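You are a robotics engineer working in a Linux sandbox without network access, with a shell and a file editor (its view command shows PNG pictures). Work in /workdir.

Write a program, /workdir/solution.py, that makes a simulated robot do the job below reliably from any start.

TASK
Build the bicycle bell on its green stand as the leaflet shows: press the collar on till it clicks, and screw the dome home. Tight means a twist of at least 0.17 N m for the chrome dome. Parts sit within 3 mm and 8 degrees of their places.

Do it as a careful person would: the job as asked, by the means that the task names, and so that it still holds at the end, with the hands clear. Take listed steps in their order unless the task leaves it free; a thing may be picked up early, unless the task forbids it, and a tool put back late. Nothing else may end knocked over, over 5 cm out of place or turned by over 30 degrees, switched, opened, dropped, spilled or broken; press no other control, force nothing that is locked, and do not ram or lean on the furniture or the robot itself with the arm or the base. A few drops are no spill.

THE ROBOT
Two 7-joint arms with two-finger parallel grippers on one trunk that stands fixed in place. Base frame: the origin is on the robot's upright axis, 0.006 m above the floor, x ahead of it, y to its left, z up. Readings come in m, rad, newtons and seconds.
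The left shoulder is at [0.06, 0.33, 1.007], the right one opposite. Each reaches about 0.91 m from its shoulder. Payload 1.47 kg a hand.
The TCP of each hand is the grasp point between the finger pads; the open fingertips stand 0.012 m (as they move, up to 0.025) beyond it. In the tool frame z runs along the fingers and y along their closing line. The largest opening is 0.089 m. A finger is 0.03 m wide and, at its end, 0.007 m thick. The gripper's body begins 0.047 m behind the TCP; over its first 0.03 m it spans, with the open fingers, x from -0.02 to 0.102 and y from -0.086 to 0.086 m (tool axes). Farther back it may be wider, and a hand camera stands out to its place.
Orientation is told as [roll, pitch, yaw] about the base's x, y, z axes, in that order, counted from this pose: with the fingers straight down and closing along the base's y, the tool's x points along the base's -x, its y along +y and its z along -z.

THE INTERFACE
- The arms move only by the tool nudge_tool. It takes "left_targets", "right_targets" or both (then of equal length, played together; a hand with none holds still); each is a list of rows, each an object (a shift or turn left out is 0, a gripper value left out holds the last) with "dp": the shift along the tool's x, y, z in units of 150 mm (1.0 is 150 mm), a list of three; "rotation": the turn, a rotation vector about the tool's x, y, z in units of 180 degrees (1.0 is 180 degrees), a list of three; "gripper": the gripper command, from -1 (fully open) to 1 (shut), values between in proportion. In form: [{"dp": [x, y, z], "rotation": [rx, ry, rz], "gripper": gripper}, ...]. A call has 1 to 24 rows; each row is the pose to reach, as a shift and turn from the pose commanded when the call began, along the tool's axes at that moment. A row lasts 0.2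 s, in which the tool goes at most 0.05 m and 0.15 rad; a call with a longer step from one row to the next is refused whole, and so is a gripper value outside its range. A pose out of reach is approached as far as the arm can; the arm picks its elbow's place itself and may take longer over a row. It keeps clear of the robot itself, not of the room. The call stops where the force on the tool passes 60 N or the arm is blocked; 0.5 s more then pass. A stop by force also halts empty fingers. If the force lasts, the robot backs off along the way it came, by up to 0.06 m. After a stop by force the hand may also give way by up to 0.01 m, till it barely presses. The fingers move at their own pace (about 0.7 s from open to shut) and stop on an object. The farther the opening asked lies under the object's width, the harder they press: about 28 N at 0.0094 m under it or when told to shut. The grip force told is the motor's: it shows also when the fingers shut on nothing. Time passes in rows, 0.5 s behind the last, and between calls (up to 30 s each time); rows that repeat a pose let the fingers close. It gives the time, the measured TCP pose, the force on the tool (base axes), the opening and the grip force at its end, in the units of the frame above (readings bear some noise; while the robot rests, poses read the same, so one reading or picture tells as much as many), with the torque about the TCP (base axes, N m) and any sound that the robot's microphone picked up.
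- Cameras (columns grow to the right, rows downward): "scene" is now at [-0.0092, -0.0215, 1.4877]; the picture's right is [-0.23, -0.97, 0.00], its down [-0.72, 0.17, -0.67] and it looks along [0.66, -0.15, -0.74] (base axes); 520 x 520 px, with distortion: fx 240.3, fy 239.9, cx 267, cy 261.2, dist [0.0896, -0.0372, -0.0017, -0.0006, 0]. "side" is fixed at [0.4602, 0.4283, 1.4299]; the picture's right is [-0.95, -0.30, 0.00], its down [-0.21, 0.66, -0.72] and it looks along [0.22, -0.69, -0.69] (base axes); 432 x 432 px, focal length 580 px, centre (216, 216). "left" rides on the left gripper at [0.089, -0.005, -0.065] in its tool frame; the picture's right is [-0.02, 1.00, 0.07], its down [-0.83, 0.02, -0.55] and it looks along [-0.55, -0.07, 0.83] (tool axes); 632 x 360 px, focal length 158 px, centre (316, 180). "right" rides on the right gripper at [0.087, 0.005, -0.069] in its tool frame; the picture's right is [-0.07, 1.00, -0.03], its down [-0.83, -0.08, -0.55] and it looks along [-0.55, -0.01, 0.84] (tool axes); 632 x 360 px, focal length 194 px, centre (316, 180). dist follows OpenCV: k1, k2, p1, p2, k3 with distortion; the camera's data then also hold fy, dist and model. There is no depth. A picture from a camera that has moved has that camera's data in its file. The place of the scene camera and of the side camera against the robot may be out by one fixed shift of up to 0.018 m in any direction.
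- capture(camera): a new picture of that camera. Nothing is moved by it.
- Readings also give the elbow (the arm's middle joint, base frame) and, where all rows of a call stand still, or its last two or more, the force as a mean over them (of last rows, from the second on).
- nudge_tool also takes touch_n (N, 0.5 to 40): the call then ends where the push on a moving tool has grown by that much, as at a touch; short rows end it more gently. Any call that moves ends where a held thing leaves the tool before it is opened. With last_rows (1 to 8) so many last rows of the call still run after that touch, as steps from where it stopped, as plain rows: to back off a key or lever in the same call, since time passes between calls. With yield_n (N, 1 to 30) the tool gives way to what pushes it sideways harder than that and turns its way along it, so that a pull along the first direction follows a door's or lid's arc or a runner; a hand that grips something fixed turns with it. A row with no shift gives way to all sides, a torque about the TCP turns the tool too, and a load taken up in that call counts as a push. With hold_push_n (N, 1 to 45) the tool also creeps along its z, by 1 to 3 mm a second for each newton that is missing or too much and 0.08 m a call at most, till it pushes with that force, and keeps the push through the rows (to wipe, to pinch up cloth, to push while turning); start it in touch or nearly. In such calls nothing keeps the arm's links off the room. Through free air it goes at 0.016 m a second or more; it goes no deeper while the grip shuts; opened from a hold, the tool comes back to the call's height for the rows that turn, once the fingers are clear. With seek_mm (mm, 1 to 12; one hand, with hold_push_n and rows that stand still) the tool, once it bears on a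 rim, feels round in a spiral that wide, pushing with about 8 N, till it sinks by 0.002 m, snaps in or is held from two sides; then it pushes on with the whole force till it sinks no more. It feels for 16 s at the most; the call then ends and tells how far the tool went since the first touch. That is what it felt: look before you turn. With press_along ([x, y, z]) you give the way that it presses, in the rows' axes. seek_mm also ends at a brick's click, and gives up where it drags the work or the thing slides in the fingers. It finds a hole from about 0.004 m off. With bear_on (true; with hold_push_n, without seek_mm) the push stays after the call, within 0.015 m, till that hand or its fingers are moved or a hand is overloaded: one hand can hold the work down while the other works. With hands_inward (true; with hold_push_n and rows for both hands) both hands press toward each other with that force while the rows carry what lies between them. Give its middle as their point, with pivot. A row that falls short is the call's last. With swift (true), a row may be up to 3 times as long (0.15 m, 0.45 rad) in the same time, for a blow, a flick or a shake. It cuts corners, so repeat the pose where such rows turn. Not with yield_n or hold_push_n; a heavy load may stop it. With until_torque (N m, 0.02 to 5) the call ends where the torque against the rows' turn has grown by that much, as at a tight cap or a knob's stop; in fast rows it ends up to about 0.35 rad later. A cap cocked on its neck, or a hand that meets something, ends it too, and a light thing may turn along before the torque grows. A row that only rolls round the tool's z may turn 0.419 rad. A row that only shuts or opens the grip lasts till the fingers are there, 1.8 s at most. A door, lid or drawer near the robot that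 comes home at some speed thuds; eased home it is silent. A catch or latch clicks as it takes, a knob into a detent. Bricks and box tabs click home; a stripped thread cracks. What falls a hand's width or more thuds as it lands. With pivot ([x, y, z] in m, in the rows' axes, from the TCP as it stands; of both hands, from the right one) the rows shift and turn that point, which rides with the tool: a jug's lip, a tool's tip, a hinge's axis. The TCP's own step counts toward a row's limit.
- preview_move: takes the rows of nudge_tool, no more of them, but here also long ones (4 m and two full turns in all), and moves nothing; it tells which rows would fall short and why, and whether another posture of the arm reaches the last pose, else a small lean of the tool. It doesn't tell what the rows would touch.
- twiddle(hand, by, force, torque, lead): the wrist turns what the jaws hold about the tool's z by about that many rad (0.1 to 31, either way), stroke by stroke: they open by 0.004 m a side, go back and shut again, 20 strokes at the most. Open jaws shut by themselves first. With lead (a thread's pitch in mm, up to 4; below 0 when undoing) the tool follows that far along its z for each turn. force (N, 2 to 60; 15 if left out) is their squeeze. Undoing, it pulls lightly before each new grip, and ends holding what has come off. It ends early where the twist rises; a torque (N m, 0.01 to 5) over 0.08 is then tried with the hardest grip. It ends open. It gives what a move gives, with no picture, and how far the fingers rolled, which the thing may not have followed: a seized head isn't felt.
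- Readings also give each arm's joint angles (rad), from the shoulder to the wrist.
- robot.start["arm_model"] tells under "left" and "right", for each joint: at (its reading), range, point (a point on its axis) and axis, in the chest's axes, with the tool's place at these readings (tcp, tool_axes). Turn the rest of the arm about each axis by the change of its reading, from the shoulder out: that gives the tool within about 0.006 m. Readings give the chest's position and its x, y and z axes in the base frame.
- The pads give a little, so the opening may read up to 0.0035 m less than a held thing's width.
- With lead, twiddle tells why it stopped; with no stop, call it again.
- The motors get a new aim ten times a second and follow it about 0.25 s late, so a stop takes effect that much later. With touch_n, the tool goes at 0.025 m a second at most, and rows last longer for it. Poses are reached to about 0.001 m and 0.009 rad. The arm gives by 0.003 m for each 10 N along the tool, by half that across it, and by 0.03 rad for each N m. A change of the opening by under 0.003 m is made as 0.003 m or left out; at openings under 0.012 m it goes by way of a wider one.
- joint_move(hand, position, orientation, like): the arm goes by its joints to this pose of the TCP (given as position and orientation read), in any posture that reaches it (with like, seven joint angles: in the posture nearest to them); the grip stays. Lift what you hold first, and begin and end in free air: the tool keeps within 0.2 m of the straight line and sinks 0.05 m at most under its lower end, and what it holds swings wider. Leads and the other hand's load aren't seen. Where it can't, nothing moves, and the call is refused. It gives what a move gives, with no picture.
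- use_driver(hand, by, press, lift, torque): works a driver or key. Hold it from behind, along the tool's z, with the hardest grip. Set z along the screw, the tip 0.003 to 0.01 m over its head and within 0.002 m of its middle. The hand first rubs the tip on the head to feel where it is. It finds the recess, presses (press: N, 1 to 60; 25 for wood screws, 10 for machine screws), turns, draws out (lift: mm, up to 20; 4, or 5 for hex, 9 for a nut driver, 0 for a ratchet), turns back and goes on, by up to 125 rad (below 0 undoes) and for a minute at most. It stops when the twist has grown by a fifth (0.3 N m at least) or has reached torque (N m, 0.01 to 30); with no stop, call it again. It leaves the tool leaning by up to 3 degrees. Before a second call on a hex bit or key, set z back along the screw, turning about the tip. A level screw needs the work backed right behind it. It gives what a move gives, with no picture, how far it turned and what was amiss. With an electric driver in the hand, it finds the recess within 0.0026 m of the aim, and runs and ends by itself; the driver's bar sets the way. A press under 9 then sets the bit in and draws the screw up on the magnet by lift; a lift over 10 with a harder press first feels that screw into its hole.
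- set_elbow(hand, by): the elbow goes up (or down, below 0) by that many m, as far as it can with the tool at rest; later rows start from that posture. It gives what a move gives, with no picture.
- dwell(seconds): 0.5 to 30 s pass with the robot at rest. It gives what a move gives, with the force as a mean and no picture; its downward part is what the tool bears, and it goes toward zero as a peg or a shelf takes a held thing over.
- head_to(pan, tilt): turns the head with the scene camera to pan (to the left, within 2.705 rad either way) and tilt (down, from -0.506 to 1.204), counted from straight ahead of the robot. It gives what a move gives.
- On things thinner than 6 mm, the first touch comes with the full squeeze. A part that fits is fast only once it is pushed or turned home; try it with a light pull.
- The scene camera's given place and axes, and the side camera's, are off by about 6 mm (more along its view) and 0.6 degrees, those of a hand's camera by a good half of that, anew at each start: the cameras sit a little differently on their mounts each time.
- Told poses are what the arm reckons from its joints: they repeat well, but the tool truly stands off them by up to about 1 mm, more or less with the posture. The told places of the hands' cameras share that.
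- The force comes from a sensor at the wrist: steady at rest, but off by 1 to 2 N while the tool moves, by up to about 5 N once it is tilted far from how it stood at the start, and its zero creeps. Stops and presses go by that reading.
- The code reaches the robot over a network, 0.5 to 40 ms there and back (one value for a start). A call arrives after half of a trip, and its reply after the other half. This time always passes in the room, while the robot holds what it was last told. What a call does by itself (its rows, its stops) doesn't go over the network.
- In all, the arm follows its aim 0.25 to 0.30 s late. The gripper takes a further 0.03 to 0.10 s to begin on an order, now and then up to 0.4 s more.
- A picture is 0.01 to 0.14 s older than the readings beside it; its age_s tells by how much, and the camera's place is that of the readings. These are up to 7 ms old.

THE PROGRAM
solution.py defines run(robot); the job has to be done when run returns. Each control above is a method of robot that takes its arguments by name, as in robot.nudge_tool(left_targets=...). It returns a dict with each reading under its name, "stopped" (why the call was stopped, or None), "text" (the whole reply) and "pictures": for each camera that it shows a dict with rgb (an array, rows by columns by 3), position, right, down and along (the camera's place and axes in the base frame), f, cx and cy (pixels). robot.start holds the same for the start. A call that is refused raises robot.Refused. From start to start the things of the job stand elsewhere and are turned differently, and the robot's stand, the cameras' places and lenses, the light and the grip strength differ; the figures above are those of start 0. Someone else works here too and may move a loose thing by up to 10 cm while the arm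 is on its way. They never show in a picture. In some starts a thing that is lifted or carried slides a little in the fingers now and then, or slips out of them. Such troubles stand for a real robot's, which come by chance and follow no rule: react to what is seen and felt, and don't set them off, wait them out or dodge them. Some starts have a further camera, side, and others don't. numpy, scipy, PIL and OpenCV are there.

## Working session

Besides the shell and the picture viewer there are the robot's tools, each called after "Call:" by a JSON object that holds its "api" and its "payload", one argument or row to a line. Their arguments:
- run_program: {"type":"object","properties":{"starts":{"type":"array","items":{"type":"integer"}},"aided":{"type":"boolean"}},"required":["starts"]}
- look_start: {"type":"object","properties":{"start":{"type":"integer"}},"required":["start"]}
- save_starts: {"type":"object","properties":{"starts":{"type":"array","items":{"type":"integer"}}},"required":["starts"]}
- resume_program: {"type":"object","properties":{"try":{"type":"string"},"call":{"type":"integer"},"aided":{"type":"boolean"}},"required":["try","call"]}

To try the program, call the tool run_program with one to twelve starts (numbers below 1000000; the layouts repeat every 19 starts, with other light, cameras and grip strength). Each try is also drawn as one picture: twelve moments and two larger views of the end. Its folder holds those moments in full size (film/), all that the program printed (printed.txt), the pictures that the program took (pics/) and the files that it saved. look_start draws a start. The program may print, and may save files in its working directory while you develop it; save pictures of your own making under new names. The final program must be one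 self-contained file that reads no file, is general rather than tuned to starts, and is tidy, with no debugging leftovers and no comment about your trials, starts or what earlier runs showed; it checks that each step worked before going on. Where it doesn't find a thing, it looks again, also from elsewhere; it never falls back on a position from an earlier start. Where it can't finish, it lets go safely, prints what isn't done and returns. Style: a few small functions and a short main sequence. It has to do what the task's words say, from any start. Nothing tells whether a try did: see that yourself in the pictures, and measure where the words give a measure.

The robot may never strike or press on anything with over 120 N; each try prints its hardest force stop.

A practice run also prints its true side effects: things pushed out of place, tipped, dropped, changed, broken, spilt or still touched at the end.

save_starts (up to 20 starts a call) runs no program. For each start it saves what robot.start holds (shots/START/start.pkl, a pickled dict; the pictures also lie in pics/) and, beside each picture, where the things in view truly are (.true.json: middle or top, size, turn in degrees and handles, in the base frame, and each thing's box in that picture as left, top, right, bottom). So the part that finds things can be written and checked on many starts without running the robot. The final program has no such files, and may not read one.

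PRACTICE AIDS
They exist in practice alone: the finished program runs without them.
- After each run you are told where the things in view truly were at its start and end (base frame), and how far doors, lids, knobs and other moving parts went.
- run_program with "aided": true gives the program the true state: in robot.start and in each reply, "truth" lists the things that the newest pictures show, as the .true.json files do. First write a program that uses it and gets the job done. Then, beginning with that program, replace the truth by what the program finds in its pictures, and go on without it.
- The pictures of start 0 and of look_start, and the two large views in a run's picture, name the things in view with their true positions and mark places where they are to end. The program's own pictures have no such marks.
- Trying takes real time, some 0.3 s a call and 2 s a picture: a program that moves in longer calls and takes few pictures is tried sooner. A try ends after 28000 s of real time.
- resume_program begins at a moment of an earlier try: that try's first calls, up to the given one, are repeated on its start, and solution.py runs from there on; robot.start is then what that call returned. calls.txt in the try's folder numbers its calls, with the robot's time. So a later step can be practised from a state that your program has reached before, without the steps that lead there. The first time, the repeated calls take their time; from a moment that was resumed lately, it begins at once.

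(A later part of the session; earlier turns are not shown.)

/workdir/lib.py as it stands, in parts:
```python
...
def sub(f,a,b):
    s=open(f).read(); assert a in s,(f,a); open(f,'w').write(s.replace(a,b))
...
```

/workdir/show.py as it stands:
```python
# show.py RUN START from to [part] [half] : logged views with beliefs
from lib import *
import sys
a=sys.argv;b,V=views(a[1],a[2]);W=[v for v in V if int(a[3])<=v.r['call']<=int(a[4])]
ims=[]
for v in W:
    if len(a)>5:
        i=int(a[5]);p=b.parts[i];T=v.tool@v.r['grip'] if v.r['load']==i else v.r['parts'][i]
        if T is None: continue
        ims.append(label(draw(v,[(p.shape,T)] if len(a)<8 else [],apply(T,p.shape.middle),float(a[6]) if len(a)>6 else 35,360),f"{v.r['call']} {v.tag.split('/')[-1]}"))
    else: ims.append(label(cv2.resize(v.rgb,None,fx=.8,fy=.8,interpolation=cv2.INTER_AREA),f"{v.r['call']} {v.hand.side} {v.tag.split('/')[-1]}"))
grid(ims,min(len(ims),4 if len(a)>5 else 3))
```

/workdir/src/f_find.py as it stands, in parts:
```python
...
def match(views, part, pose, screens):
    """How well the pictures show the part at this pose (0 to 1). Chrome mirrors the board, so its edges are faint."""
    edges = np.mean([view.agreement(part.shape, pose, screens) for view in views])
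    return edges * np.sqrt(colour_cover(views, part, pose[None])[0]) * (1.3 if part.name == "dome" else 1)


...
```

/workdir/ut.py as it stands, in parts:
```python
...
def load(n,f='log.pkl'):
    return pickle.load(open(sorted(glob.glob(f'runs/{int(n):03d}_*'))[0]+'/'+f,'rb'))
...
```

Call:
{"api": "run_program", "payload": {
  "starts": [39,40,41,47,48,56,42,44,45,49,50,52],
  "aided": true
}}

```text
start 39: the program ran to its end; ended at 1478 s after 779 calls; force stops 0; side effects: none; picture: runs/036_start39/film.png
truly, at the start (base frame, m): thumb lever middle [0.602, 0.049, 0.755], turned -24.0 degrees; lever spring middle [0.752, 0.052, 0.758], turned 93.0 degrees; cog middle [0.664, 0.061, 0.764], turned 42.0 degrees; spinner middle [0.579, -0.052, 0.752], turned -103.0 degrees; chrome dome middle [0.675, -0.267, 0.759], turned 90.0 degrees; black lock nut middle [0.643, 0.298, 0.762], turned -93.0 degrees; lock washer middle [0.637, 0.351, 0.763], turned -93.0 degrees; hub cone middle [0.701, 0.294, 0.763], turned -93.0 degrees; snap ring middle [0.696, 0.366, 0.763], turned -93.0 degrees
truly, at the end (base frame, m): thumb lever middle [0.678, -0.014, 0.826], turned -95.0 degrees; lever spring middle [0.682, -0.021, 0.821], turned 98.0 degrees; cog middle [0.698, -0.039, 0.82], turned 38.0 degrees; spinner middle [0.699, -0.025, 0.825], turned -96.0 degrees; chrome dome middle [0.699, -0.025, 0.834], turned -114.0 degrees; black lock nut middle [0.643, 0.298, 0.762], turned -93.0 degrees; lock washer middle [0.637, 0.351, 0.763], turned -93.0 degrees; hub cone middle [0.701, 0.294, 0.763], turned -93.0 degrees; snap ring middle [0.696, 0.366, 0.763], turned -93.0 degrees; hub sprocket middle [0.684, 0.453, 0.762], turned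 -93.0 degrees; driver middle [0.77, 0.3, 0.764], turned -93.0 degrees; ball cage middle [0.777, 0.377, 0.756], turned -93.0 degrees; ball ring middle [0.779, 0.459, 0.76], turned -93.0 degrees; axle stand middle [0.755, 0.557, 0.813], turned -93.0 degrees; hub gear board middle [0.727, 0.555, 0.755], turned -93.0 degrees
Trouble: the dome is no longer where it was
Trouble: the dome is no longer where it was
Trouble: the dome is no longer where it was
Trouble: the dome is no longer where it was
The bell is built.

start 40: the program ran to its end; ended at 1285 s after 640 calls; force stops 0; side effects: none; picture: runs/036_start40/film.png
truly, at the start (base frame, m): thumb lever middle [0.611, 0.049, 0.759], turned -175.0 degrees; lever spring middle [0.682, -0.127, 0.77], turned 141.0 degrees; cog middle [0.613, -0.117, 0.77], turned -116.0 degrees; spinner middle [0.704, -0.037, 0.77], turned -151.0 degrees; striker ring middle [0.586, -0.273, 0.77], turned -84.0 degrees; striker ring middle [0.579, -0.319, 0.77], turned 96.0 degrees; collar middle [0.655, -0.283, 0.77], turned 82.0 degrees; chrome dome middle [0.687, -0.366, 0.771], turned -40.0 degrees; black lock nut middle [0.609, 0.119, 0.77], turned -96.0 degrees; lock washer middle [0.605, 0.174, 0.771], turned -96.0 degrees; hub cone middle [0.669, 0.113, 0.771], turned -96.0 degrees; snap ring middle [0.666, 0.188, 0.771], turned -96.0 degrees; bell base middle [0.637, -0.201, 0.802], turned -98.0 degrees; hub sprocket middle [0.658, 0.278, 0.77], turned -96.0 degrees; driver middle [0.74, 0.116, 0.772], turned -96.0 degrees; bicycle bell board middle [0.634, -0.2, 0.761], turned -98.0 degrees
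truly, at the end (base frame, m): thumb lever middle [0.62, -0.192, 0.828], turned -98.0 degrees; lever spring middle [0.622, -0.199, 0.824], turned 75.0 degrees; cog middle [0.638, -0.215, 0.823], turned -130.0 degrees; spinner middle [0.639, -0.202, 0.828], turned -96.0 degrees; striker ring middle [0.64, -0.187, 0.833], turned -82.0 degrees; striker ring middle [0.638, -0.218, 0.833], turned 99.0 degrees; collar middle [0.639, -0.203, 0.835], turned 52.0 degrees; chrome dome middle [0.639, -0.203, 0.836], turned 70.0 degrees; lock washer middle [0.605, 0.174, 0.771], turned -96.0 degrees; black lock nut middle [0.609, 0.119, 0.77], turned -96.0 degrees; hub cone middle [0.669, 0.113, 0.771], turned -96.0 degrees; snap ring middle [0.666, 0.188, 0.771], turned -96.0 degrees; hub sprocket middle [0.658, 0.278, 0.77], turned -96.0 degrees; driver middle [0.74, 0.116, 0.772], turned -96.0 degrees; ball cage middle [0.751, 0.196, 0.764], turned -96.0 degrees; ball ring middle [0.757, 0.28, 0.768], turned -96.0 degrees
Trouble: the dome bears too soon
The bell is built.

start 41: the program ran to its end; ended at 1794 s after 861 calls; force stops 0; side effects: none; picture: runs/036_start41/film.png
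truly, at the start (base frame, m): thumb lever middle [0.7, 0.335, 0.759], turned -153.0 degrees; cog middle [0.619, 0.2, 0.759], turned -157.0 degrees; spinner middle [0.56, 0.153, 0.748], turned 110.0 degrees; striker ring middle [0.649, 0.032, 0.759], turned -93.0 degrees; striker ring middle [0.659, -0.018, 0.759], turned -60.0 degrees; collar middle [0.723, 0.047, 0.759], turned -78.0 degrees; chrome dome middle [0.625, -0.099, 0.757], turned -120.0 degrees; black lock nut middle [0.538, 0.416, 0.757], turned -78.0 degrees; hub cone middle [0.596, 0.428, 0.758], turned -78.0 degrees; lock washer middle [0.518, 0.467, 0.758], turned -78.0 degrees; snap ring middle [0.572, 0.497, 0.758], turned -78.0 degrees; driver middle [0.663, 0.451, 0.759], turned -78.0 degrees; ball cage middle [0.649, 0.53, 0.759], turned -78.0 degrees; hub sprocket middle [0.537, 0.58, 0.757], turned -78.0 degrees; ball ring middle [0.63, 0.611, 0.755], turned -78.0 degrees; bell base middle [0.674, 0.124, 0.794], turned -78.0 degrees
truly, at the end (base frame, m): thumb lever middle [0.651, 0.131, 0.822], turned -82.0 degrees; cog middle [0.677, 0.111, 0.816], turned -164.0 degrees; spinner middle [0.675, 0.125, 0.822], turned 99.0 degrees; striker ring middle [0.672, 0.141, 0.827], turned -97.0 degrees; striker ring middle [0.677, 0.108, 0.827], turned -121.0 degrees; collar middle [0.675, 0.125, 0.83], turned -81.0 degrees; chrome dome middle [0.675, 0.125, 0.83], turned 147.0 degrees; black lock nut middle [0.538, 0.416, 0.757], turned -78.0 degrees; lock washer middle [0.518, 0.467, 0.758], turned -78.0 degrees; hub cone middle [0.596, 0.428, 0.758], turned -78.0 degrees; snap ring middle [0.572, 0.497, 0.758], turned -78.0 degrees; hub sprocket middle [0.537, 0.58, 0.757], turned -78.0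 degrees; driver middle [0.663, 0.451, 0.759], turned -78.0 degrees; ball cage middle [0.649, 0.53, 0.759], turned -78.0 degrees; ball ring middle [0.63, 0.611, 0.755], turned -78.0 degrees; axle stand middle [0.58, 0.701, 0.809], turned -78.0 degrees
Trouble: no way is free for the left hand
The bell is built.

start 47: the program ran to its end; ended at 1270 s after 636 calls; force stops 0; side effects: none; picture: runs/036_start47/film.png
truly, at the start (base frame, m): thumb lever middle [0.701, 0.059, 0.771], turned -27.0 degrees; lever spring middle [0.643, 0.285, 0.765], turned -166.0 degrees; cog middle [0.581, 0.251, 0.771], turned 88.0 degrees; spinner middle [0.512, 0.331, 0.771], turned -119.0 degrees; striker ring middle [0.617, 0.087, 0.771], turned -92.0 degrees; striker ring middle [0.629, 0.04, 0.771], turned -63.0 degrees; collar middle [0.701, 0.095, 0.765], turned -164.0 degrees; chrome dome middle [0.685, -0.045, 0.768], turned -63.0 degrees
truly, at the end (base frame, m): thumb lever middle [0.617, 0.183, 0.832], turned -76.0 degrees; lever spring middle [0.622, 0.177, 0.828], turned -122.0 degrees; cog middle [0.644, 0.166, 0.827], turned 82.0 degrees; spinner middle [0.641, 0.179, 0.832], turned -76.0 degrees; striker ring middle [0.637, 0.196, 0.838], turned -89.0 degrees; striker ring middle [0.646, 0.164, 0.838], turned -63.0 degrees; collar middle [0.64, 0.179, 0.84], turned -161.0 degrees; chrome dome middle [0.64, 0.179, 0.84], turned 32.0 degrees; black lock nut middle [0.492, 0.469, 0.769], turned -76.0 degrees; lock washer middle [0.469, 0.519, 0.77], turned -76.0 degrees; hub cone middle [0.548, 0.483, 0.77], turned -76.0 degrees; snap ring middle [0.521, 0.552, 0.77], turned -76.0 degrees; hub sprocket middle [0.483, 0.633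, 0.769], turned -76.0 degrees; driver middle [0.614, 0.51, 0.771], turned -76.0 degrees; ball cage middle [0.597, 0.588, 0.763], turned -76.0 degrees; ball ring middle [0.574, 0.668, 0.767], turned -76.0 degrees
The bell is built.

start 48: the program ran to its end; ended at 1348 s after 675 calls; force stops 1, the hardest at 60 N; side effects: none; picture: runs/036_start48/film.png
truly, at the start (base frame, m): thumb lever middle [0.511, -0.299, 0.766], turned -88.0 degrees; lever spring middle [0.696, -0.096, 0.766], turned -93.0 degrees; cog middle [0.617, -0.076, 0.766], turned 33.0 degrees; spinner middle [0.527, -0.205, 0.766], turned -51.0 degrees; striker ring middle [0.567, -0.252, 0.766], turned -111.0 degrees; striker ring middle [0.554, -0.304, 0.766], turned -114.0 degrees; collar middle [0.645, -0.271, 0.765], turned -104.0 degrees; chrome dome middle [0.6, -0.401, 0.767], turned -31.0 degrees; black lock nut middle [0.635, 0.136, 0.763], turned -104.0 degrees; lock washer middle [0.639, 0.193, 0.764], turned -104.0 degrees; hub cone middle [0.694, 0.121, 0.764], turned -104.0 degrees; snap ring middle [0.703, 0.198, 0.764], turned -104.0 degrees; bell base middle [0.635, -0.175, 0.803], turned -104.0 degrees; bicycle bell board middle [0.631, -0.174, 0.755], turned -104.0 degrees; driver middle [0.767, 0.113, 0.765], turned -104.0 degrees; hub sprocket middle [0.708, 0.291, 0.763], turned -104.0 degrees
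truly, at the end (base frame, m): thumb lever middle [0.619, -0.158, 0.833], turned -104.0 degrees; lever spring middle [0.621, -0.167, 0.828], turned 179.0 degrees; cog middle [0.671, -0.036, 0.76], turned 97.0 degrees; spinner middle [0.53, -0.204, 0.766], turned -51.0 degrees; striker ring middle [0.57, -0.25, 0.766], turned -112.0 degrees; striker ring middle [0.556, -0.302, 0.766], turned -115.0 degrees; collar middle [0.647, -0.271, 0.765], turned -105.0 degrees; chrome dome middle [0.601, -0.4, 0.767], turned -32.0 degrees; lock washer middle [0.639, 0.193, 0.764], turned -104.0 degrees; black lock nut middle [0.635, 0.136, 0.763], turned -104.0 degrees; hub cone middle [0.694, 0.121, 0.764], turned -104.0 degrees; snap ring middle [0.703, 0.198, 0.764], turned -104.0 degrees; hub sprocket middle [0.708, 0.291, 0.763], turned -104.0 degrees; driver middle [0.767, 0.113, 0.765], turned -104.0 degrees; ball cage middle [0.79, 0.193, 0.765], turned -104.0 degrees; ball ring middle [0.809, 0.278, 0.761], turned -104.0 degrees
s closed to 0 mm on a part of 19 mm
Trouble: the jaws closed to 7 mm on a part of 19 mm
Trouble: the jaws closed to 7 mm on a part of 19 mm
Trouble: the jaws closed to 0 mm on a part of 19 mm
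Trouble: the jaws closed to 0 mm on a part of 19 mm
Trouble: the jaws closed to 7 mm on a part of 19 mm
Trouble: the jaws closed to 0 mm on a part of 19 mm
Trouble: the jaws closed to 7 mm on a part of 19 mm
Trouble: the jaws closed to 7 mm on a part of 19 mm
Not done: cog, spinner, ring, ring, collar, dome

start 56: the program ran to its end; ended at 1217 s after 611 calls; force stops 0; side effects: none; picture: runs/036_start56/film.png
truly, at the start (base frame, m): thumb lever middle [0.642, 0.073, 0.77], turned -108.0 degrees; lever spring middle [0.713, -0.048, 0.77], turned 57.0 degrees; cog middle [0.641, -0.042, 0.77], turned 92.0 degrees; spinner middle [0.564, 0.091, 0.758], turned -119.0 degrees; striker ring middle [0.622, -0.205, 0.77], turned 78.0 degrees; striker ring middle [0.618, -0.253, 0.77], turned -92.0 degrees; collar middle [0.696, -0.226, 0.764], turned -86.0 degrees; chrome dome middle [0.675, -0.393, 0.759], turned 3.0 degrees; bell base middle [0.671, -0.127, 0.803], turned -95.0 degrees; bicycle bell board middle [0.667, -0.127, 0.76], turned -95.0 degrees; black lock nut middle [0.605, 0.184, 0.768], turned -91.0 degrees; hub cone middle [0.663, 0.183, 0.77], turned -91.0 degrees; snap ring middle [0.655, 0.255, 0.769], turned -91.0 degrees
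truly, at the end (base frame, m): thumb lever middle [0.652, -0.117, 0.83], turned -95.0 degrees; lever spring middle [0.656, -0.125, 0.826], turned 40.0 degrees; cog middle [0.672, -0.141, 0.825], turned 87.0 degrees; spinner middle [0.673, -0.128, 0.83], turned -96.0 degrees; striker ring middle [0.671, -0.144, 0.835], turned 76.0 degrees; striker ring middle [0.674, -0.112, 0.835], turned -93.0 degrees; collar middle [0.673, -0.128, 0.837], turned -104.0 degrees; chrome dome middle [0.673, -0.128, 0.838], turned -94.0 degrees; lock washer middle [0.596, 0.238, 0.769], turned -91.0 degrees; black lock nut middle [0.605, 0.184, 0.768], turned -91.0 degrees; hub cone middle [0.663, 0.183, 0.77], turned -91.0 degrees; snap ring middle [0.655, 0.255, 0.769], turned -91.0 degrees; hub sprocket middle [0.64, 0.343, 0.769], turned -91.0 degrees; driver middle [0.733, 0.191, 0.771], turned -91.0 degrees; ball cage middle [0.737, 0.27, 0.77], turned -91.0 degrees; ball ring middle [0.736, 0.353, 0.766], turned -91.0 degrees
The bell is built.

start 42: the program ran to its end; ended at 1292 s after 634 calls; force stops 0; side effects: none; picture: runs/036_start42/film.png
truly, at the start (base frame, m): thumb lever middle [0.7, 0.312, 0.759], turned 133.0 degrees; lever spring middle [0.73, 0.189, 0.759], turned 99.0 degrees; cog middle [0.651, 0.171, 0.759], turned 166.0 degrees; spinner middle [0.636, 0.074, 0.759], turned 175.0 degrees; striker ring middle [0.687, -0.009, 0.759], turned 112.0 degrees; striker ring middle [0.699, -0.061, 0.759], turned -68.0 degrees; chrome dome middle [0.69, -0.134, 0.76], turned 172.0 degrees; black lock nut middle [0.571, 0.385, 0.754], turned -77.0 degrees; lock washer middle [0.55, 0.434, 0.755], turned -77.0 degrees; hub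 cone middle [0.627, 0.398, 0.756], turned -77.0 degrees; snap ring middle [0.602, 0.465, 0.755], turned -77.0 degrees
truly, at the end (base frame, m): thumb lever middle [0.689, 0.096, 0.826], turned -78.0 degrees; lever spring middle [0.695, 0.09, 0.821], turned 83.0 degrees; cog middle [0.717, 0.077, 0.82], turned 159.0 degrees; spinner middle [0.714, 0.091, 0.825], turned 103.0 degrees; striker ring middle [0.719, 0.074, 0.832], turned 113.0 degrees; striker ring middle [0.711, 0.109, 0.832], turned -68.0 degrees; chrome dome middle [0.714, 0.091, 0.834], turned 79.0 degrees; black lock nut middle [0.571, 0.385, 0.754], turned -77.0 degrees; lock washer middle [0.55, 0.434, 0.755], turned -77.0 degrees; hub cone middle [0.627, 0.398, 0.756], turned -77.0 degrees; snap ring middle [0.602, 0.465, 0.755], turned -77.0 degrees; hub sprocket middle [0.566, 0.546, 0.755], turned -77.0 degrees; driver middle [0.692, 0.422, 0.757], turned -77.0 degrees; ball cage middle [0.677, 0.499, 0.749], turned -77.0 degrees; ball ring middle [0.656, 0.578, 0.752], turned -77.0 degrees; axle stand middle [0.605, 0.665, 0.806], turned -77.0 degrees
The bell is built.

start 44: the program ran to its end; ended at 1585 s after 775 calls; force stops 0; side effects: none; picture: runs/036_start44/film.png
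truly, at the start (base frame, m): thumb lever middle [0.596, -0.025, 0.745], turned -43.0 degrees; lever spring middle [0.693, 0.116, 0.754], turned -168.0 degrees; cog middle [0.624, 0.099, 0.754], turned -112.0 degrees; spinner middle [0.75, 0.079, 0.754], turned -101.0 degrees; chrome dome middle [0.788, -0.123, 0.755], turned 61.0 degrees; black lock nut middle [0.537, 0.322, 0.754], turned -77.0 degrees; lock washer middle [0.515, 0.375, 0.755], turned -77.0 degrees; hub cone middle [0.598, 0.336, 0.755], turned -77.0 degrees; snap ring middle [0.571, 0.408, 0.755], turned -77.0 degrees; driver middle [0.667, 0.362, 0.756], turned -77.0 degrees; bell base middle [0.678, 0.029, 0.786], turned -76.0 degrees; hub sprocket middle [0.533, 0.495, 0.754], turned -77.0 degrees; bicycle bell board middle [0.675, 0.028, 0.744], turned -76.0 degrees; ball cage middle [0.652, 0.444, 0.756], turned -77.0 degrees
truly, at the end (base frame, m): thumb lever middle [0.663, 0.035, 0.813], turned -83.0 degrees; lever spring middle [0.668, 0.028, 0.809], turned -177.0 degrees; cog middle [0.687, 0.016, 0.808], turned -116.0 degrees; spinner middle [0.685, 0.029, 0.813], turned -81.0 degrees; chrome dome middle [0.685, 0.029, 0.821], turned -9.0 degrees; black lock nut middle [0.537, 0.322, 0.754], turned -77.0 degrees; lock washer middle [0.515, 0.375, 0.755], turned -77.0 degrees; hub cone middle [0.598, 0.336, 0.755], turned -77.0 degrees; snap ring middle [0.571, 0.408, 0.755], turned -77.0 degrees; hub sprocket middle [0.533, 0.495, 0.754], turned -77.0 degrees; driver middle [0.667, 0.362, 0.756], turned -77.0 degrees; ball cage middle [0.652, 0.444, 0.756], turned -77.0 degrees; ball ring middle [0.629, 0.529, 0.751], turned -77.0 degrees; axle stand middle [0.575, 0.623,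 0.809], turned -77.0 degrees; hub gear board middle [0.546, 0.612, 0.746], turned -77.0 degrees
Trouble: the left hand did not get through (out of reach)
The bell is built.

start 45: the program ran to its end; ended at 1188 s after 592 calls; force stops 0; side effects: none; picture: runs/036_start45/film.png
truly, at the start (base frame, m): thumb lever middle [0.784, -0.075, 0.764], turned -145.0 degrees; lever spring middle [0.743, -0.162, 0.758], turned -24.0 degrees; cog middle [0.683, -0.138, 0.764], turned -1.0 degrees; spinner middle [0.706, -0.099, 0.764], turned -132.0 degrees; striker ring middle [0.65, -0.294, 0.764], turned -114.0 degrees; striker ring middle [0.642, -0.341, 0.764], turned 91.0 degrees; chrome dome middle [0.717, -0.488, 0.753], turned -21.0 degrees; black lock nut middle [0.687, 0.087, 0.763], turned -100.0 degrees; lock washer middle [0.688, 0.141, 0.764], turned -100.0 degrees; hub cone middle [0.745, 0.076, 0.764], turned -100.0 degrees; bell base middle [0.705, -0.223, 0.796], turned -100.0 degrees; snap ring middle [0.749, 0.15, 0.764], turned -100.0 degrees; bicycle bell board middle [0.701, -0.222, 0.754], turned -100.0 degrees; hub sprocket middle [0.747, 0.239, 0.763], turned -100.0 degrees; driver middle [0.816, 0.073, 0.765], turned -100.0 degrees
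truly, at the end (base frame, m): thumb lever middle [0.688, -0.215, 0.822], turned -102.0 degrees; lever spring middle [0.691, -0.223, 0.818], turned -89.0 degrees; cog middle [0.705, -0.24, 0.817], turned -10.0 degrees; spinner middle [0.707, -0.227, 0.822], turned -102.0 degrees; striker ring middle [0.711, -0.211, 0.827], turned 169.0 degrees; striker ring middle [0.704, -0.242, 0.827], turned 58.0 degrees; chrome dome middle [0.707, -0.228, 0.83], turned 135.0 degrees; snap ring middle [0.749, 0.15, 0.764], turned -100.0 degrees; hub sprocket middle [0.747, 0.239, 0.763], turned -100.0 degrees; driver middle [0.816, 0.073, 0.765], turned -100.0 degrees; ball ring middle [0.844, 0.233, 0.761], turned -100.0 degrees; axle stand middle [0.832, 0.335, 0.815], turned -100.0 degrees; hub gear board middle [0.803, 0.337, 0.755], turned -100.0 degrees
The bell is built.

start 49: the program ran to its end; ended at 1478 s after 726 calls; force stops 0; side effects: none; picture: runs/036_start49/film.png
truly, at the start (base frame, m): thumb lever middle [0.647, 0.007, 0.766], turned 45.0 degrees; lever spring middle [0.746, -0.077, 0.765], turned -98.0 degrees; cog middle [0.669, -0.066, 0.765], turned 43.0 degrees; spinner middle [0.663, 0.099, 0.749], turned -147.0 degrees; striker ring middle [0.639, -0.238, 0.765], turned 102.0 degrees; striker ring middle [0.631, -0.289, 0.765], turned 98.0 degrees; collar middle [0.715, -0.249, 0.765], turned -98.0 degrees; chrome dome middle [0.712, -0.429, 0.754], turned -19.0 degrees; black lock nut middle [0.666, 0.159, 0.763], turned -98.0 degrees; bell base middle [0.696, -0.158, 0.801], turned -98.0 degrees; lock washer middle [0.665, 0.214, 0.764], turned -98.0 degrees; bicycle bell board middle [0.692, -0.157, 0.755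], turned -98.0 degrees; hub cone middle [0.725, 0.15, 0.764], turned -98.0 degrees; snap ring middle [0.727, 0.225, 0.764], turned -98.0 degrees
truly, at the end (base frame, m): thumb lever middle [0.676, -0.145, 0.829], turned -98.0 degrees; lever spring middle [0.679, -0.153, 0.825], turned -101.0 degrees; cog middle [0.696, -0.172, 0.824], turned 39.0 degrees; spinner middle [0.698, -0.158, 0.829], turned -98.0 degrees; striker ring middle [0.7, -0.142, 0.835], turned 72.0 degrees; striker ring middle [0.695, -0.175, 0.835], turned -20.0 degrees; collar middle [0.698, -0.158, 0.837], turned -89.0 degrees; chrome dome middle [0.698, -0.158, 0.838], turned -139.0 degrees; lock washer middle [0.665, 0.214, 0.764], turned -98.0 degrees; black lock nut middle [0.666, 0.159, 0.763], turned -98.0 degrees; hub cone middle [0.725, 0.15, 0.764], turned -98.0 degrees; snap ring middle [0.727, 0.225, 0.764], turned -98.0 degrees; hub sprocket middle [0.722, 0.316, 0.763], turned -98.0 degrees; driver middle [0.797, 0.149, 0.765], turned -98.0 degrees; ball cage middle [0.812, 0.229, 0.757], turned -98.0 degrees; ball ring middle [0.821, 0.313, 0.76], turned -98.0 degrees
The bell is built.

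start 50: the program ran to its end; ended at 1263 s after 630 calls; force stops 0; side effects: none; picture: runs/036_start50/film.png
truly, at the start (base frame, m): thumb lever middle [0.511, 0.084, 0.748], turned -107.0 degrees; lever spring middle [0.663, -0.002, 0.754], turned -177.0 degrees; cog middle [0.61, -0.006, 0.76], turned -20.0 degrees; spinner middle [0.552, -0.23, 0.748], turned 84.0 degrees; striker ring middle [0.625, -0.169, 0.76], turned 101.0 degrees; striker ring middle [0.631, -0.216, 0.76], turned -81.0 degrees; collar middle [0.682, -0.16, 0.754], turned 152.0 degrees; chrome dome middle [0.618, -0.317, 0.756], turned -140.0 degrees; bell base middle [0.657, -0.083, 0.793], turned -83.0 degrees; bicycle bell board middle [0.653, -0.083, 0.75], turned -83.0 degrees; black lock nut middle [0.543, 0.213, 0.759], turned -84.0 degrees; lock washer middle [0.527, 0.268, 0.76], turned -84.0 degrees; leaflet middle [0.865, -0.076, 0.875], turned -84.0 degrees; hub cone middle [0.604, 0.22, 0.761], turned -84.0 degrees; snap ring middle [0.586, 0.295, 0.76], turned -84.0 degrees; hub sprocket middle [0.558, 0.385, 0.76], turned -84.0 degrees
truly, at the end (base frame, m): thumb lever middle [0.632, -0.079, 0.82], turned -84.0 degrees; lever spring middle [0.638, -0.085, 0.815], turned 173.0 degrees; cog middle [0.656, -0.098, 0.814], turned -31.0 degrees; spinner middle [0.655, -0.085, 0.819], turned 98.0 degrees; striker ring middle [0.653, -0.069, 0.825], turned 102.0 degrees; striker ring middle [0.657, -0.102, 0.825], turned -155.0 degrees; collar middle [0.654, -0.085, 0.827], turned 134.0 degrees; chrome dome middle [0.654, -0.085, 0.827], turned -48.0 degrees; lock washer middle [0.527, 0.268, 0.76], turned -84.0 degrees; black lock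 nut middle [0.543, 0.213, 0.759], turned -84.0 degrees; hub cone middle [0.604, 0.22, 0.761], turned -84.0 degrees; snap ring middle [0.586, 0.295, 0.76], turned -84.0 degrees; hub sprocket middle [0.558, 0.385, 0.76], turned -84.0 degrees; driver middle [0.676, 0.238, 0.762], turned -84.0 degrees; ball cage middle [0.67, 0.321, 0.76], turned -84.0 degrees; ball ring middle [0.657, 0.408, 0.757], turned -84.0 degrees
The bell is built.

start 52: the program ran to its end; ended at 1288 s after 648 calls; force stops 0; side effects: none; picture: runs/036_start52/film.png
truly, at the start (base frame, m): thumb lever middle [0.687, 0.083, 0.756], turned -114.0 degrees; lever spring middle [0.673, -0.049, 0.755], turned 4.0 degrees; cog middle [0.593, -0.043, 0.755], turned -177.0 degrees; spinner middle [0.659, 0.019, 0.756], turned 46.0 degrees; striker ring middle [0.576, -0.225, 0.755], turned 82.0 degrees; striker ring middle [0.573, -0.279, 0.755], turned 70.0 degrees; collar middle [0.656, -0.23, 0.755], turned -94.0 degrees; chrome dome middle [0.563, -0.378, 0.754], turned 15.0 degrees; black lock nut middle [0.571, 0.169, 0.752], turned -94.0 degrees; bell base middle [0.629, -0.137, 0.792], turned -94.0 degrees; lock washer middle [0.564, 0.225, 0.753], turned -94.0 degrees; bicycle bell board middle [0.625, -0.137, 0.745], turned -94.0 degrees; hub cone middle [0.632, 0.165, 0.754], turned -94.0 degrees
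truly, at the end (base frame, m): thumb lever middle [0.607, -0.126, 0.822], turned -94.0 degrees; lever spring middle [0.611, -0.134, 0.818], turned -27.0 degrees; cog middle [0.629, -0.152, 0.816], turned 162.0 degrees; spinner middle [0.63, -0.138, 0.822], turned 86.0 degrees; striker ring middle [0.629, -0.156, 0.828], turned 51.0 degrees; striker ring middle [0.631, -0.12, 0.828], turned 48.0 degrees; collar middle [0.63, -0.137, 0.831], turned -96.0 degrees; chrome dome middle [0.63, -0.137, 0.831], turned 168.0 degrees; black lock nut middle [0.571, 0.169, 0.752], turned -94.0 degrees; hub cone middle [0.632, 0.165, 0.754], turned -94.0 degrees; snap ring middle [0.627, 0.241, 0.753], turned -94.0 degrees; hub sprocket middle [0.615, 0.334, 0.753], turned -94.0 degrees; driver middle [0.705, 0.17, 0.755], turned -94.0 degrees; ball cage middle [0.714, 0.253, 0.754], turned -94.0 degrees; ball ring middle [0.716, 0.34, 0.75], turned -94.0 degrees; axle stand middle [0.691, 0.444, 0.807], turned -94.0 degrees
The bell is built.
```

```bash
cd /workdir; grep -n "cog" runs/036_start48/full.txt | head -1; awk '/confirm cog/{f=1} f' runs/036_start48/full.txt | sed -E "s/ +/ /g" | cut -c1-170 | head -48
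```

```text
7:#81 search cog [0.63] [-91.7 -42.9   5.2] lean 0 | true d [-0.4  0.1 -0. ] tilt 0
#184 confirm cog 0.51 [-91.7 -43.2 5.2] lean 0 | true d [-0.1 -0.1 0. ] tilt 0
#185 plan cog right FIT w 18.96 32.96 tilt [-0. -0.] ends 0 at [14. -0. 67.] yaw -153 grip [ 5. 0. 31.] room 4
#190 hover 0.44 True [-0.35 0.19 0. ]
#196 closed 0.0 18.96 [-1.1 -0.5 5.2]
Trouble: the jaws closed to 0 mm on a part of 19 mm
 #199 nudge_tool stopped in row 4 (right hand): the held thing left the tool; the commanded pose is now the {} 
#215 confirm cog 0.41 [-92.4 -42.5 5.2] lean 0 | true d [0.1 0.4 0. ] tilt 0
#216 plan cog right FIT w 18.96 32.96 tilt [-0. -0.] ends 0 at [14. -0. 67.] yaw -168 grip [ 5. 0. 31.] room 4
#221 hover 0.47 True [-0.11 0.62 0. ]
#227 closed 0.0 18.96 [-1.4 0.4 5.3]
Trouble: the jaws closed to 0 mm on a part of 19 mm
 #230 nudge_tool stopped in row 3 (right hand): the held thing left the tool; the commanded pose is now the {} 
#246 confirm cog 0.38 [-101. -37. 4.6] lean 52 | true d [-1.4 -2.8 2.7] tilt 0
#247 plan cog right interim w 18.96 32.96 tilt [ 11. -31.] ends 10 at [-116. -0. 1.] yaw -150 grip [ 6. 0. 29.] room 2.37
#252 hover 0.37 True [ 0.19 0.28 -0. ]
#258 closed 19.3 18.96 [ 0. 0. -0.1]
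#259 lifted 19.3 [-0.2 -0.1 0.1]
#264 set down -0.51 [ 0.2 -0.1 -0.2]
#276 confirm cog 0.41 [-110. 1.4 1.8] lean 29 | true d [ 1.4 0.1 -0.8] tilt 32
#277 plan cog right FIT w 18.96 23.96 tilt [ 17. -12.] ends 0 at [14. -0. 67.] yaw -168 grip [ 7. 0. 31.] room 1.05
#282 hover 0.48 True [ 0.22 -0.12 0. ]
#288 closed 0.0 18.96 [0.1 0.2 0.7]
Trouble: the jaws closed to 0 mm on a part of 19 mm
#306 confirm cog 0.57 [-105.7 -10. -0. ] lean 0 | true d [-0.7 -0.5 -0.7] tilt 0
#307 plan cog right FIT w 18.96 32.96 tilt [ 0. -0.] ends 0 at [14. -0. 67.] yaw -153 grip [ 5. 0. 31.] room 4
#311 hover 0.46 True [-0.34 0.9 0. ]
#317 closed 0.0 18.96 [-0.5 -0.1 4.2]
Trouble: the jaws closed to 0 mm on a part of 19 mm
 #320 nudge_tool stopped in row 3 (right hand): the held thing left the tool; the commanded pose is now the {} 
#335 confirm cog 0.55 [-105.8 -9. -0. ] lean 0 | true d [ 0.3 0.7 -0.7] tilt 0
#336 plan cog right FIT w 18.96 32.96 tilt [ 0. -0.] ends 0 at [14. -0. 67.] yaw -168 grip [ 5. 0. 31.] room 4
#340 hover 0.47 True [-0.65 1.24 0. ]
#346 closed 19.6 18.96 [0.1 0.5 0.5]
 #347 nudge_tool stopped in row 4 (right hand): the held thing left the tool; the commanded pose is now the {} 
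Trouble: the cog slipped out of the fingers
#374 stand 0.6 1 [2.74 0.42] -0.6
#374 edge -261.0 [-0.62 0.47 -0. ] -0.03
#374 search cog [0.59] [-101.3 -21.3 -0.1] lean 0 | true d [-0. 1. -0.7] tilt 0
#384 confirm cog 0.52 [-102. -21.3 -0. ] lean 0 | true d [-0.2 0.3 -0.7] tilt 0
#385 plan cog right FIT w 18.96 27.96 tilt [0. 0.] ends 0 at [14. -0. 67.] yaw 27 grip [-5. -0. 31.] room 3.97
#389 hover 0.48 True [ 0.62 -0.44 0. ]
 #395 nudge_tool stopped in row 1 (right hand): the force on the tool passed its limit at 60 N (the reading {} 
#395 closed 0.0 18.96 [0.4 0.5 0. ]
Trouble: the jaws closed to 0 mm on a part of 19 mm
#412 confirm cog 0.47 [-127.5 -21.1 -0. ] lean 0 | true d [ 0. -1.3 0.3] tilt 32
#413 plan cog right FIT w 18.96 32.96 tilt [-0. -0.] ends 0 at [14. -0. 67.] yaw -153 grip [ 5. 0. 31.] room 4
#417 hover 0.42 True [-0.28 0.31 0. ]
#423 closed 0.0 18.96 [-0.1 0.3 -0.4]
```

```bash
cd /workdir && awk '/confirm dome/{f=1} f' runs/036_start39/full.txt | sed -E "s/ +/ /g" | cut -c1-150 | grep -E "dome|hover" | head -32; echo; awk '/plan dome/{f=1} f' runs/036_start40/full.txt | sed -E "s/ +/ /g" | cut -c1-150 | grep -v closed | head -24
```

```text
#496 confirm dome 0.35 [243.3 -8.8 -11.8] lean 0 | true d [ 1.1 -0.1 4.7] tilt 13
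#497 plan dome right interim w 56.95 70.95 tilt [-0. -0.] ends 0 at [145. -0. 0.] yaw 105 grip [ 0. 0. 22.] room 1.68
#502 hover 0.5 True [0.66 2.69 0. ]
Trouble: the dome is no longer where it was
#518 confirm dome 0.41 [242.5 -7.7 -7.4] lean 9 | true d [ 0.7 -2.1 0.5] tilt 13
#519 plan dome right interim w 56.95 61.95 tilt [-0. -7.] ends 3 at [145. 0. 1.] yaw 105 grip [ 1. -0. 22.] room 0.82
#523 hover 0.52 True [ 0.11 3.64 -0. ]
Trouble: the dome is no longer where it was
#539 confirm dome 0.42 [242.3 -7.7 -7.4] lean 9 | true d [ 0.8 -2.2 0.5] tilt 13
#540 plan dome right interim w 56.95 61.95 tilt [-0. -7.] ends 2 at [145. 0. 1.] yaw 105 grip [-2. 0. 25.] room 1.9
#544 hover 0.47 True [-0.24 3.01 -0. ]
Trouble: the dome is no longer where it was
#560 confirm dome 0.43 [243.3 -10.7 -11.8] lean 0 | true d [ 2.9 -0.1 4.7] tilt 13
#561 plan dome right interim w 56.95 70.95 tilt [-0. -0.] ends 0 at [145. -0. 0.] yaw 105 grip [ 0. 0. 22.] room 1.37
#565 hover 0.48 True [1.58 2.24 0. ]
Trouble: the dome is no longer where it was
#581 confirm dome 0.62 [241.2 -8.1 -5.4] lean 11 | true d [ 0.6 -0. -1.4] tilt 13
#582 plan dome right interim w 56.95 70.95 tilt [ 6. -7.] ends 1 at [145. -0. 0.] yaw 105 grip [ 1. 0. 25.] room 3.34
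#586 hover 0.52 True [-0. 0.99 -0. ]
#610 confirm dome 0.58 [145.1 0.4 -0.1] lean 0 | true d [-0. 0.5 -1. ] tilt 0
#611 plan dome right FIT w 56.95 70.95 tilt [-0. 0.] ends 0 at [-0. 0. 68.] yaw 98 grip [ 0. -0. 22.] room 1.61
#616 hover 0.43 True [ 0.83 0.09 -0. ]
#651 review dome [0.61 0.58 0.5 0.23 0.2 0.17 0.16 0.13] [-0.09 0.04 1.75] 1.51 [-0.5 -0.4 69.6] lean 1 | true d [0.2 0.2 0.4] tilt 0
#772 review dome [0.62 0.56 0.31 0.21 0.19 0.17 0.15 0.12] [ 0.31 -0.33 0.14] 0.59 [ 0.7 1.1 68. ] lean 0 | true d [-0.2 0.3 -0. ] tilt 0

#437 plan dome right interim w 53.69 58.69 tilt [-0. -0.] ends 0 at [136. 14. 0.] yaw 90 grip [ 0. 0. 23.] room 1.45
#441 hover 0.61 True [ 0.12 0.28 -0. ]
#448 lifted 53.6 [-0.3 0.1 -0.3]
#453 set down 0.09 [ 0.7 -0.4 1. ]
#465 confirm dome 0.47 [136.4 14.2 -0.1] lean 0 | true d [ 0.2 0.4 -0.3] tilt 0
#466 plan dome right FIT w 53.69 67.69 tilt [ 0. -0.] ends 0 at [ 0. -0. 64.] yaw 98 grip [ 0. -0. 23.] room 1.46
#470 hover 0.41 True [ 0.56 -0.24 -0. ]
#477 lifted 53.6 [-0.1 -0.1 -0.1]
#482 stand 0.49 1 [-0.4 -0.2] 0.03
#482 in hand [0.56 0.15 0.1 0.46 0.39 0.38] [0.45 0.09 0.53]
#482 held [ 0.2 1.4 86.9] lean 1 | true d [-0.7 -0.2 -0.3] tilt 0
 #488 nudge_tool stopped in row 6 (right hand): the force on the tool changed by as much as was asked; the {} 
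#489 touched [-0.28 0.19 1.74] [-0.1 -0.8 4. ]
#490 lowered [-0.18 0.19 1.74] [-2.6 -0.5 3.5]
#503 stand 0.58 1 [-0.45 -0.06] 0.06
#503 review dome [0.6 0.56 0.48 0.24 0.16 0.17 0.14] [0.03 0.01 1.1 ] 0.97 [ 0.5 -0.3 65.1] lean 1 | true d [ 0.2 -0.3 0.6] tilt 0
#503 lever -1.68 0.38 True
#510 stroke 0.52 [ 0. -0.8 5.3] 40.0 -89.81
#515 stroke 0.32 [-0.7 -1.5 4.4] 40.0 -90.09
#520 stroke 0.02 [ 2.6 -0.4 3.7] 40.0 -90.27
 #525 nudge_tool stopped in row 3 (right hand): the torque grew by the amount asked; the commanded pose is {} 
#525 stroke 0.32 [ 0.8 -0.3 1.6] 10.0 -6.1
Trouble: the dome bears too soon
#545 confirm dome 0.49 [-0.4 -1.5 64. ] lean 0 | true d [ 1.3 -1.2 1.6] tilt 0
```

```bash
cd /workdir && python3 - <<'E'
import glob,re
for f in sorted(glob.glob('runs/0[23]*/full.txt')):
    plan=''
    out=[]
    for l in open(f):
        l=re.sub(' +',' ',l)
        if ' plan ' in l: plan=l.split()[2]+' '+l.split()[4]+' '+l[l.index('grip'):l.index('room')]
        m=re.match(r'#(\d+) closed ([\d.]+) ([\d.]+) (.*)',l)
        if m and abs(float(m[2])-float(m[3]))>2.5: out.append(f'{m[1]} {plan} {m[2]}/{m[3]}')
    if out: print(f[5:16],out[:4],len(out))
E
ls runs/036_start48/pics | sed -n 60,75p | tr '\n' ' '; python3 show.py 36 48 176 221 2 22
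```

```text
020_start7/ ['452 spring FIT grip [-5. -0. 27.98]  0.0/10.52'] 1
025_start12 ['309 ring FIT grip [ 0. 0. 25.]  0.0/12.63'] 1
029_start39 ['613 dome FIT grip [ 0. 0. 22.]  54.0/57.06', '659 dome FIT grip [ 0. 0. 22.]  53.1/57.06'] 2
029_start54 ['621 dome FIT grip [ 0. -0. 22.]  48.5/58.9'] 1
029_start55 ['199 cog FIT grip [ 6. 0. 30.]  0.0/16.86', '710 dome FIT grip [ 0. 0. 23.]  46.4/55.26'] 2
035_start56 ['86 cog interim grip [-20. 0. 29.]  4.5/17.03'] 1
036_start48 ['196 cog FIT grip [ 5. 0. 31.]  0.0/18.96', '227 cog FIT grip [ 5. 0. 31.]  0.0/18.96', '288 cog FIT grip [ 7. 0. 31.]  0.0/18.96', '317 cog FIT grip [ 5. 0. 31.]  0.0/18.96'] 14
110_right.png 115_right.json 115_right.png 122_right.json 122_right.png 136_right.json 136_right.png 148_right.json 148_right.png 151_right.json 151_right.png 156_right.json 156_right.png 159_right.json 159_right.png 164_right.json 
```

View /workdir/v/a.png

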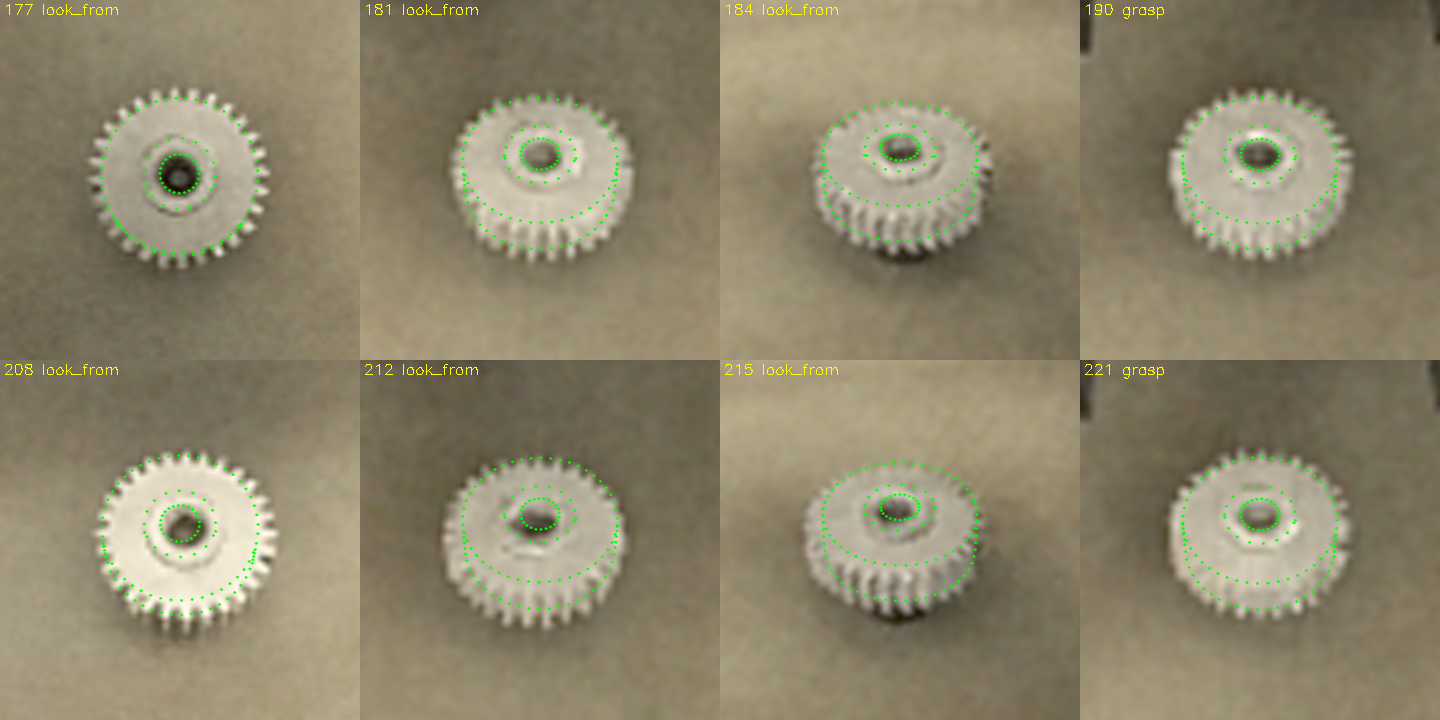

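```bash
cd /workdir && python3 - <<'E'
import glob,re,pickle
for f in sorted(glob.glob('runs/029*/full.txt')+glob.glob('runs/036*/full.txt')):
    plan='';out=[]
    for l in open(f):
        l=re.sub(' +',' ',l).replace('[ ','[').replace(' ]',']')
        if ' plan ' in l: plan=l.split()[2]
        if ' kit ' in l: out.append('size '+l.split(']')[2].split()[0])
        if plan=='cog':
            if ' plan ' in l: out.append(l[l.index('grip'):].strip())
            if ' closed ' in l: out.append(' '.join(l.split()[2:4]+l.split()[-1:]))
            if ' lowered ' in l: out.append('low '+l.split()[4]+l.split()[-1])
            if 'review cog' in l: out.append('rev '+l.split(']')[1].split()[-1]+' d '+l.split(']')[-2].split()[-1])
        if ' pressed ' in l: out.append('collar '+l.split()[2]+' '+l.split()[-1])
    print(f[5:16],*out[:7],sep=' | ')
L=pickle.load(open('runs/036_start48/log.pkl','rb'));print(L['size'],L['truth']['cog'])
E
```

```text
029_start39 | size 0.97 | grip [5. 0. 30.] room 4 | 18.1 17.41 0.3] | low 0.46]3.2] | rev 0.22 d -1. | collar 45 -4.91] | collar 45 1.09]
029_start40 | size 0.91 | grip [6. 0. 30.] room 4 | 16.4 16.37 0.5] | low -0.68]0.4] | rev 0.17 d -0.6 | collar 35 -0.07]
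029_start41 | size 0.99 | grip [5. 0. 31.] room 4 | 18.5 17.84 -0.2] | low 1.17]3.3] | rev 0.37 d -0.6
029_start43 | size 1.01 | grip [5. 0. 31.] room 4 | 18.4 18.18 0.4] | low 0.22]1.7] | rev 0.14 d -0.7 | collar 40 0.33]
029_start46 | size 1.03 | grip [5. 0. 31.] room 4 | 18.9 18.54 -0.4] | low 4.43]-0.3] | rev -0.05 d 0.4 | collar 20 0.93]
029_start47
029_start48 | size 1.05
029_start51 | size 0.98 | grip [5. 0. 31.] room 4 | 17.8 17.68 0.2] | low 1.11]0.9] | rev -0.17 d 0.8 | collar 30 0.62]
029_start53 | size 1.04 | grip [5. 0. 31.] room 4 | 19.3 18.66 0.3] | low 0.34]3.6] | rev 1.2 d -1.3 | collar 35 0.32]
029_start54 | size 1.0 | grip [5. 0. 31.] room 4 | 17.5 17.97 0.] | low -0.54]0.8] | rev -0.49 d -0.3 | collar 10 0.25]
029_start55 | size 0.94 | grip [6. 0. 30.] room 4 | 0.0 16.86 4.5] | jaws closed mm | grip [6. 0. 30.] room 4 | 17.2 16.86 -0.1] | low -0.41]0.]
029_start56 | size 0.95 | grip [6. 0. 30.] room 4 | 17.1 17.03 0.7] | low -0.45]2.7] | rev -0.14 d 0.1
036_start39 | size 0.97 | grip [5. 0. 30.] room 4 | 18.1 17.37 0.4] | low 0.55]2.1] | rev 0.86 d -1.9 | collar 40 0.45]
036_start40 | size 0.91 | grip [6. 0. 30.] room 4 | 16.4 16.38 -0.1] | low -0.48]0.1] | rev 0.69 d -0.9 | collar 30 -0.39]
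036_start41 | size 0.99 | grip [5. 0. 31.] room 4 | 18.5 17.85 1.3] | low 0.]2.] | rev -0.48 d 0.3 | collar 35 0.27]
036_start42 | size 1.06 | grip [5. 0. 31.] room 4 | 19.6 19.02 0.4] | low 0.5]2.1] | rev -0.03 d -0.5 | collar 40 0.81]
036_start44 | size 0.94 | grip [6. 0. 30.] room 4 | 16.7 16.89 0.2] | low 0.11]2.] | rev 0.32 d 0.4 | collar 15 1.12]
036_start45 | size 0.92 | grip [6. 0. 30.] room 4 | 16.8 16.64 0.3] | low -0.11]0.9] | rev 1.14 d -1.6 | collar 25 -0.2]
036_start47 | size 0.97 | grip [5. 0. 30.] room 4 | 18.0 17.43 0.2] | low 1.01]3.8] | rev 0.59 d -0.1 | collar 40 0.24]
036_start48 | size 1.05 | grip [5. 0. 31.] room 4 | 0.0 18.96 5.2] | jaws closed mm | grip [5. 0. 31.] room 4 | 0.0 18.96 5.3] | jaws closed mm
036_start49 | size 1.01 | grip [5. 0. 31.] room 4 | 18.8 18.24 0.2] | low 0.82]2.] | rev -0.45 d 0.8 | collar 20 0.95]
036_start50 | size 0.95 | grip [6. 0. 30.] room 4 | 17.2 17.04 0.7] | low -0.16]2.1] | rev 0.78 d -1.2 | collar 40 0.04]
036_start52 | size 1.05 | grip [5. 0. 31.] room 4 | 19.2 18.99 0.1] | low 0.3]2.6] | rev -0.67 d 0. | collar 30 0.64]
036_start56 | size 0.95 | grip [6. 0. 30.] room 4 | 17.1 17.05 2.] | low -0.15]1.8] | rev 0.27 d -0.1 | collar 25 0.23]
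1.053220532930105 [{'name': 'cog', 'centre': [0.671, -0.036, 0.76], 'size': [0.02, 0.02, 0.011], 'yaw': 97.0, 'tilt': 180, 'foot_top_z': [0.755, 0.766]}]
```

```bash
cd /workdir && for s in 41 44; do echo == $s; sed -E "s/ +/ /g" runs/036_start$s/full.txt | grep -B7 -A4 Trouble | cut -c1-330; done; for s in 41 44 45; do echo == $s; sed -E "s/ +/ /g; s/\[ /[/" runs/036_start$s/full.txt | grep -E " stand " | tr -d '[]' | awk '($5^2+$6^2>2 || $7^2>2)'; done
```

```text
== 41
#621 ring -0.0 0.35 True
#621 ring -0.0 0.38 True
#632 confirm dome 0.72 [206.1 -92.2 -2.9] lean 18 | true d [ 0. -0.1 -0.1] tilt 19
#634 plan dome left interim w 58.5 72.5 tilt [-7. 11.] ends 0 at [-128. -15. 0.] yaw 75 grip [-1. -0. 24.] room 2.35
#639 hover 0.61 True [-0.04 0.27 -0. ]
#645 closed 58.0 58.5 [ 0.1 0.7 -0.3]
#646 lifted 58.0 [-0.4 0. -0.4]
Trouble: no way is free for the left hand
#654 stand 0.63 1 [-0.16 -0.14] 0.14
#658 set down -0.06 [ 0.8 0. -0.2]
#675 confirm dome 0.6 [-129.8 -18.4 -0. ] lean 0 | true d [-0.5 0.5 0.4] tilt 0
#676 plan dome left FIT w 58.5 67.5 tilt [-0. -0.] ends 0 at [-0. -0. 70.] yaw 83 grip [ 0. 0. 22.] room 1.64
== 44
#581 hover 0.55 True [-0.43 -0.23 -0. ]
#587 closed 54.0 55.36 [1.2 0.5 0.7]
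#588 lifted 54.0 [ 0.1 0.2 -0.5]
 #593 nudge_tool stopped in row 5 (left hand): the force on the tool changed by as much as was asked; the c {} 
 #594 nudge_tool stopped in row 4 (left hand): the force on the tool changed by as much as was asked; the c {} 
#594 set down 2.98 [1. 0. 1.2]
 #601 nudge_tool {'left hand out of reach, approached as far as the arm can': 'row 2 (row 2: joint 1 at its end (1 is at the shoulder); short by 0.011 m and 0.0 rad)'} [array([ 3.1, -1.4, -1.7, 0.7, -1.2, 2.1, 0.4])]
Trouble: the left hand did not get through (out of reach)
#616 confirm dome 0.52 [-121.9 -13.9 0.3] lean 3 | true d [-1.3 0.1 1. ] tilt 0
#617 plan dome left FIT w 55.36 69.36 tilt [-4. 0.] ends 0 at [ 0. -0. 66.] yaw 98 grip [ 5. 0. 22.] room 1.01
#621 hover 0.54 True [ 0.04 -0.13 -0. ]
#627 closed 55.1 55.36 [ 0.8 -0.1 3. ]
== 41
#855 stand 0.67 1 -1.19 -0.19 -3.11
== 44
#633 stand 0.62 1 -1.27 -1.01 -0.03
#768 stand 0.54 22 4.97 -0.14 -6.46
== 45
#267 stand 0.57 1 0.84 -0.53 2.37
#425 stand 0.58 1 -2.65 -0.33 0.34
#586 stand 0.54 1 2.31 -2.71 -2.51
```

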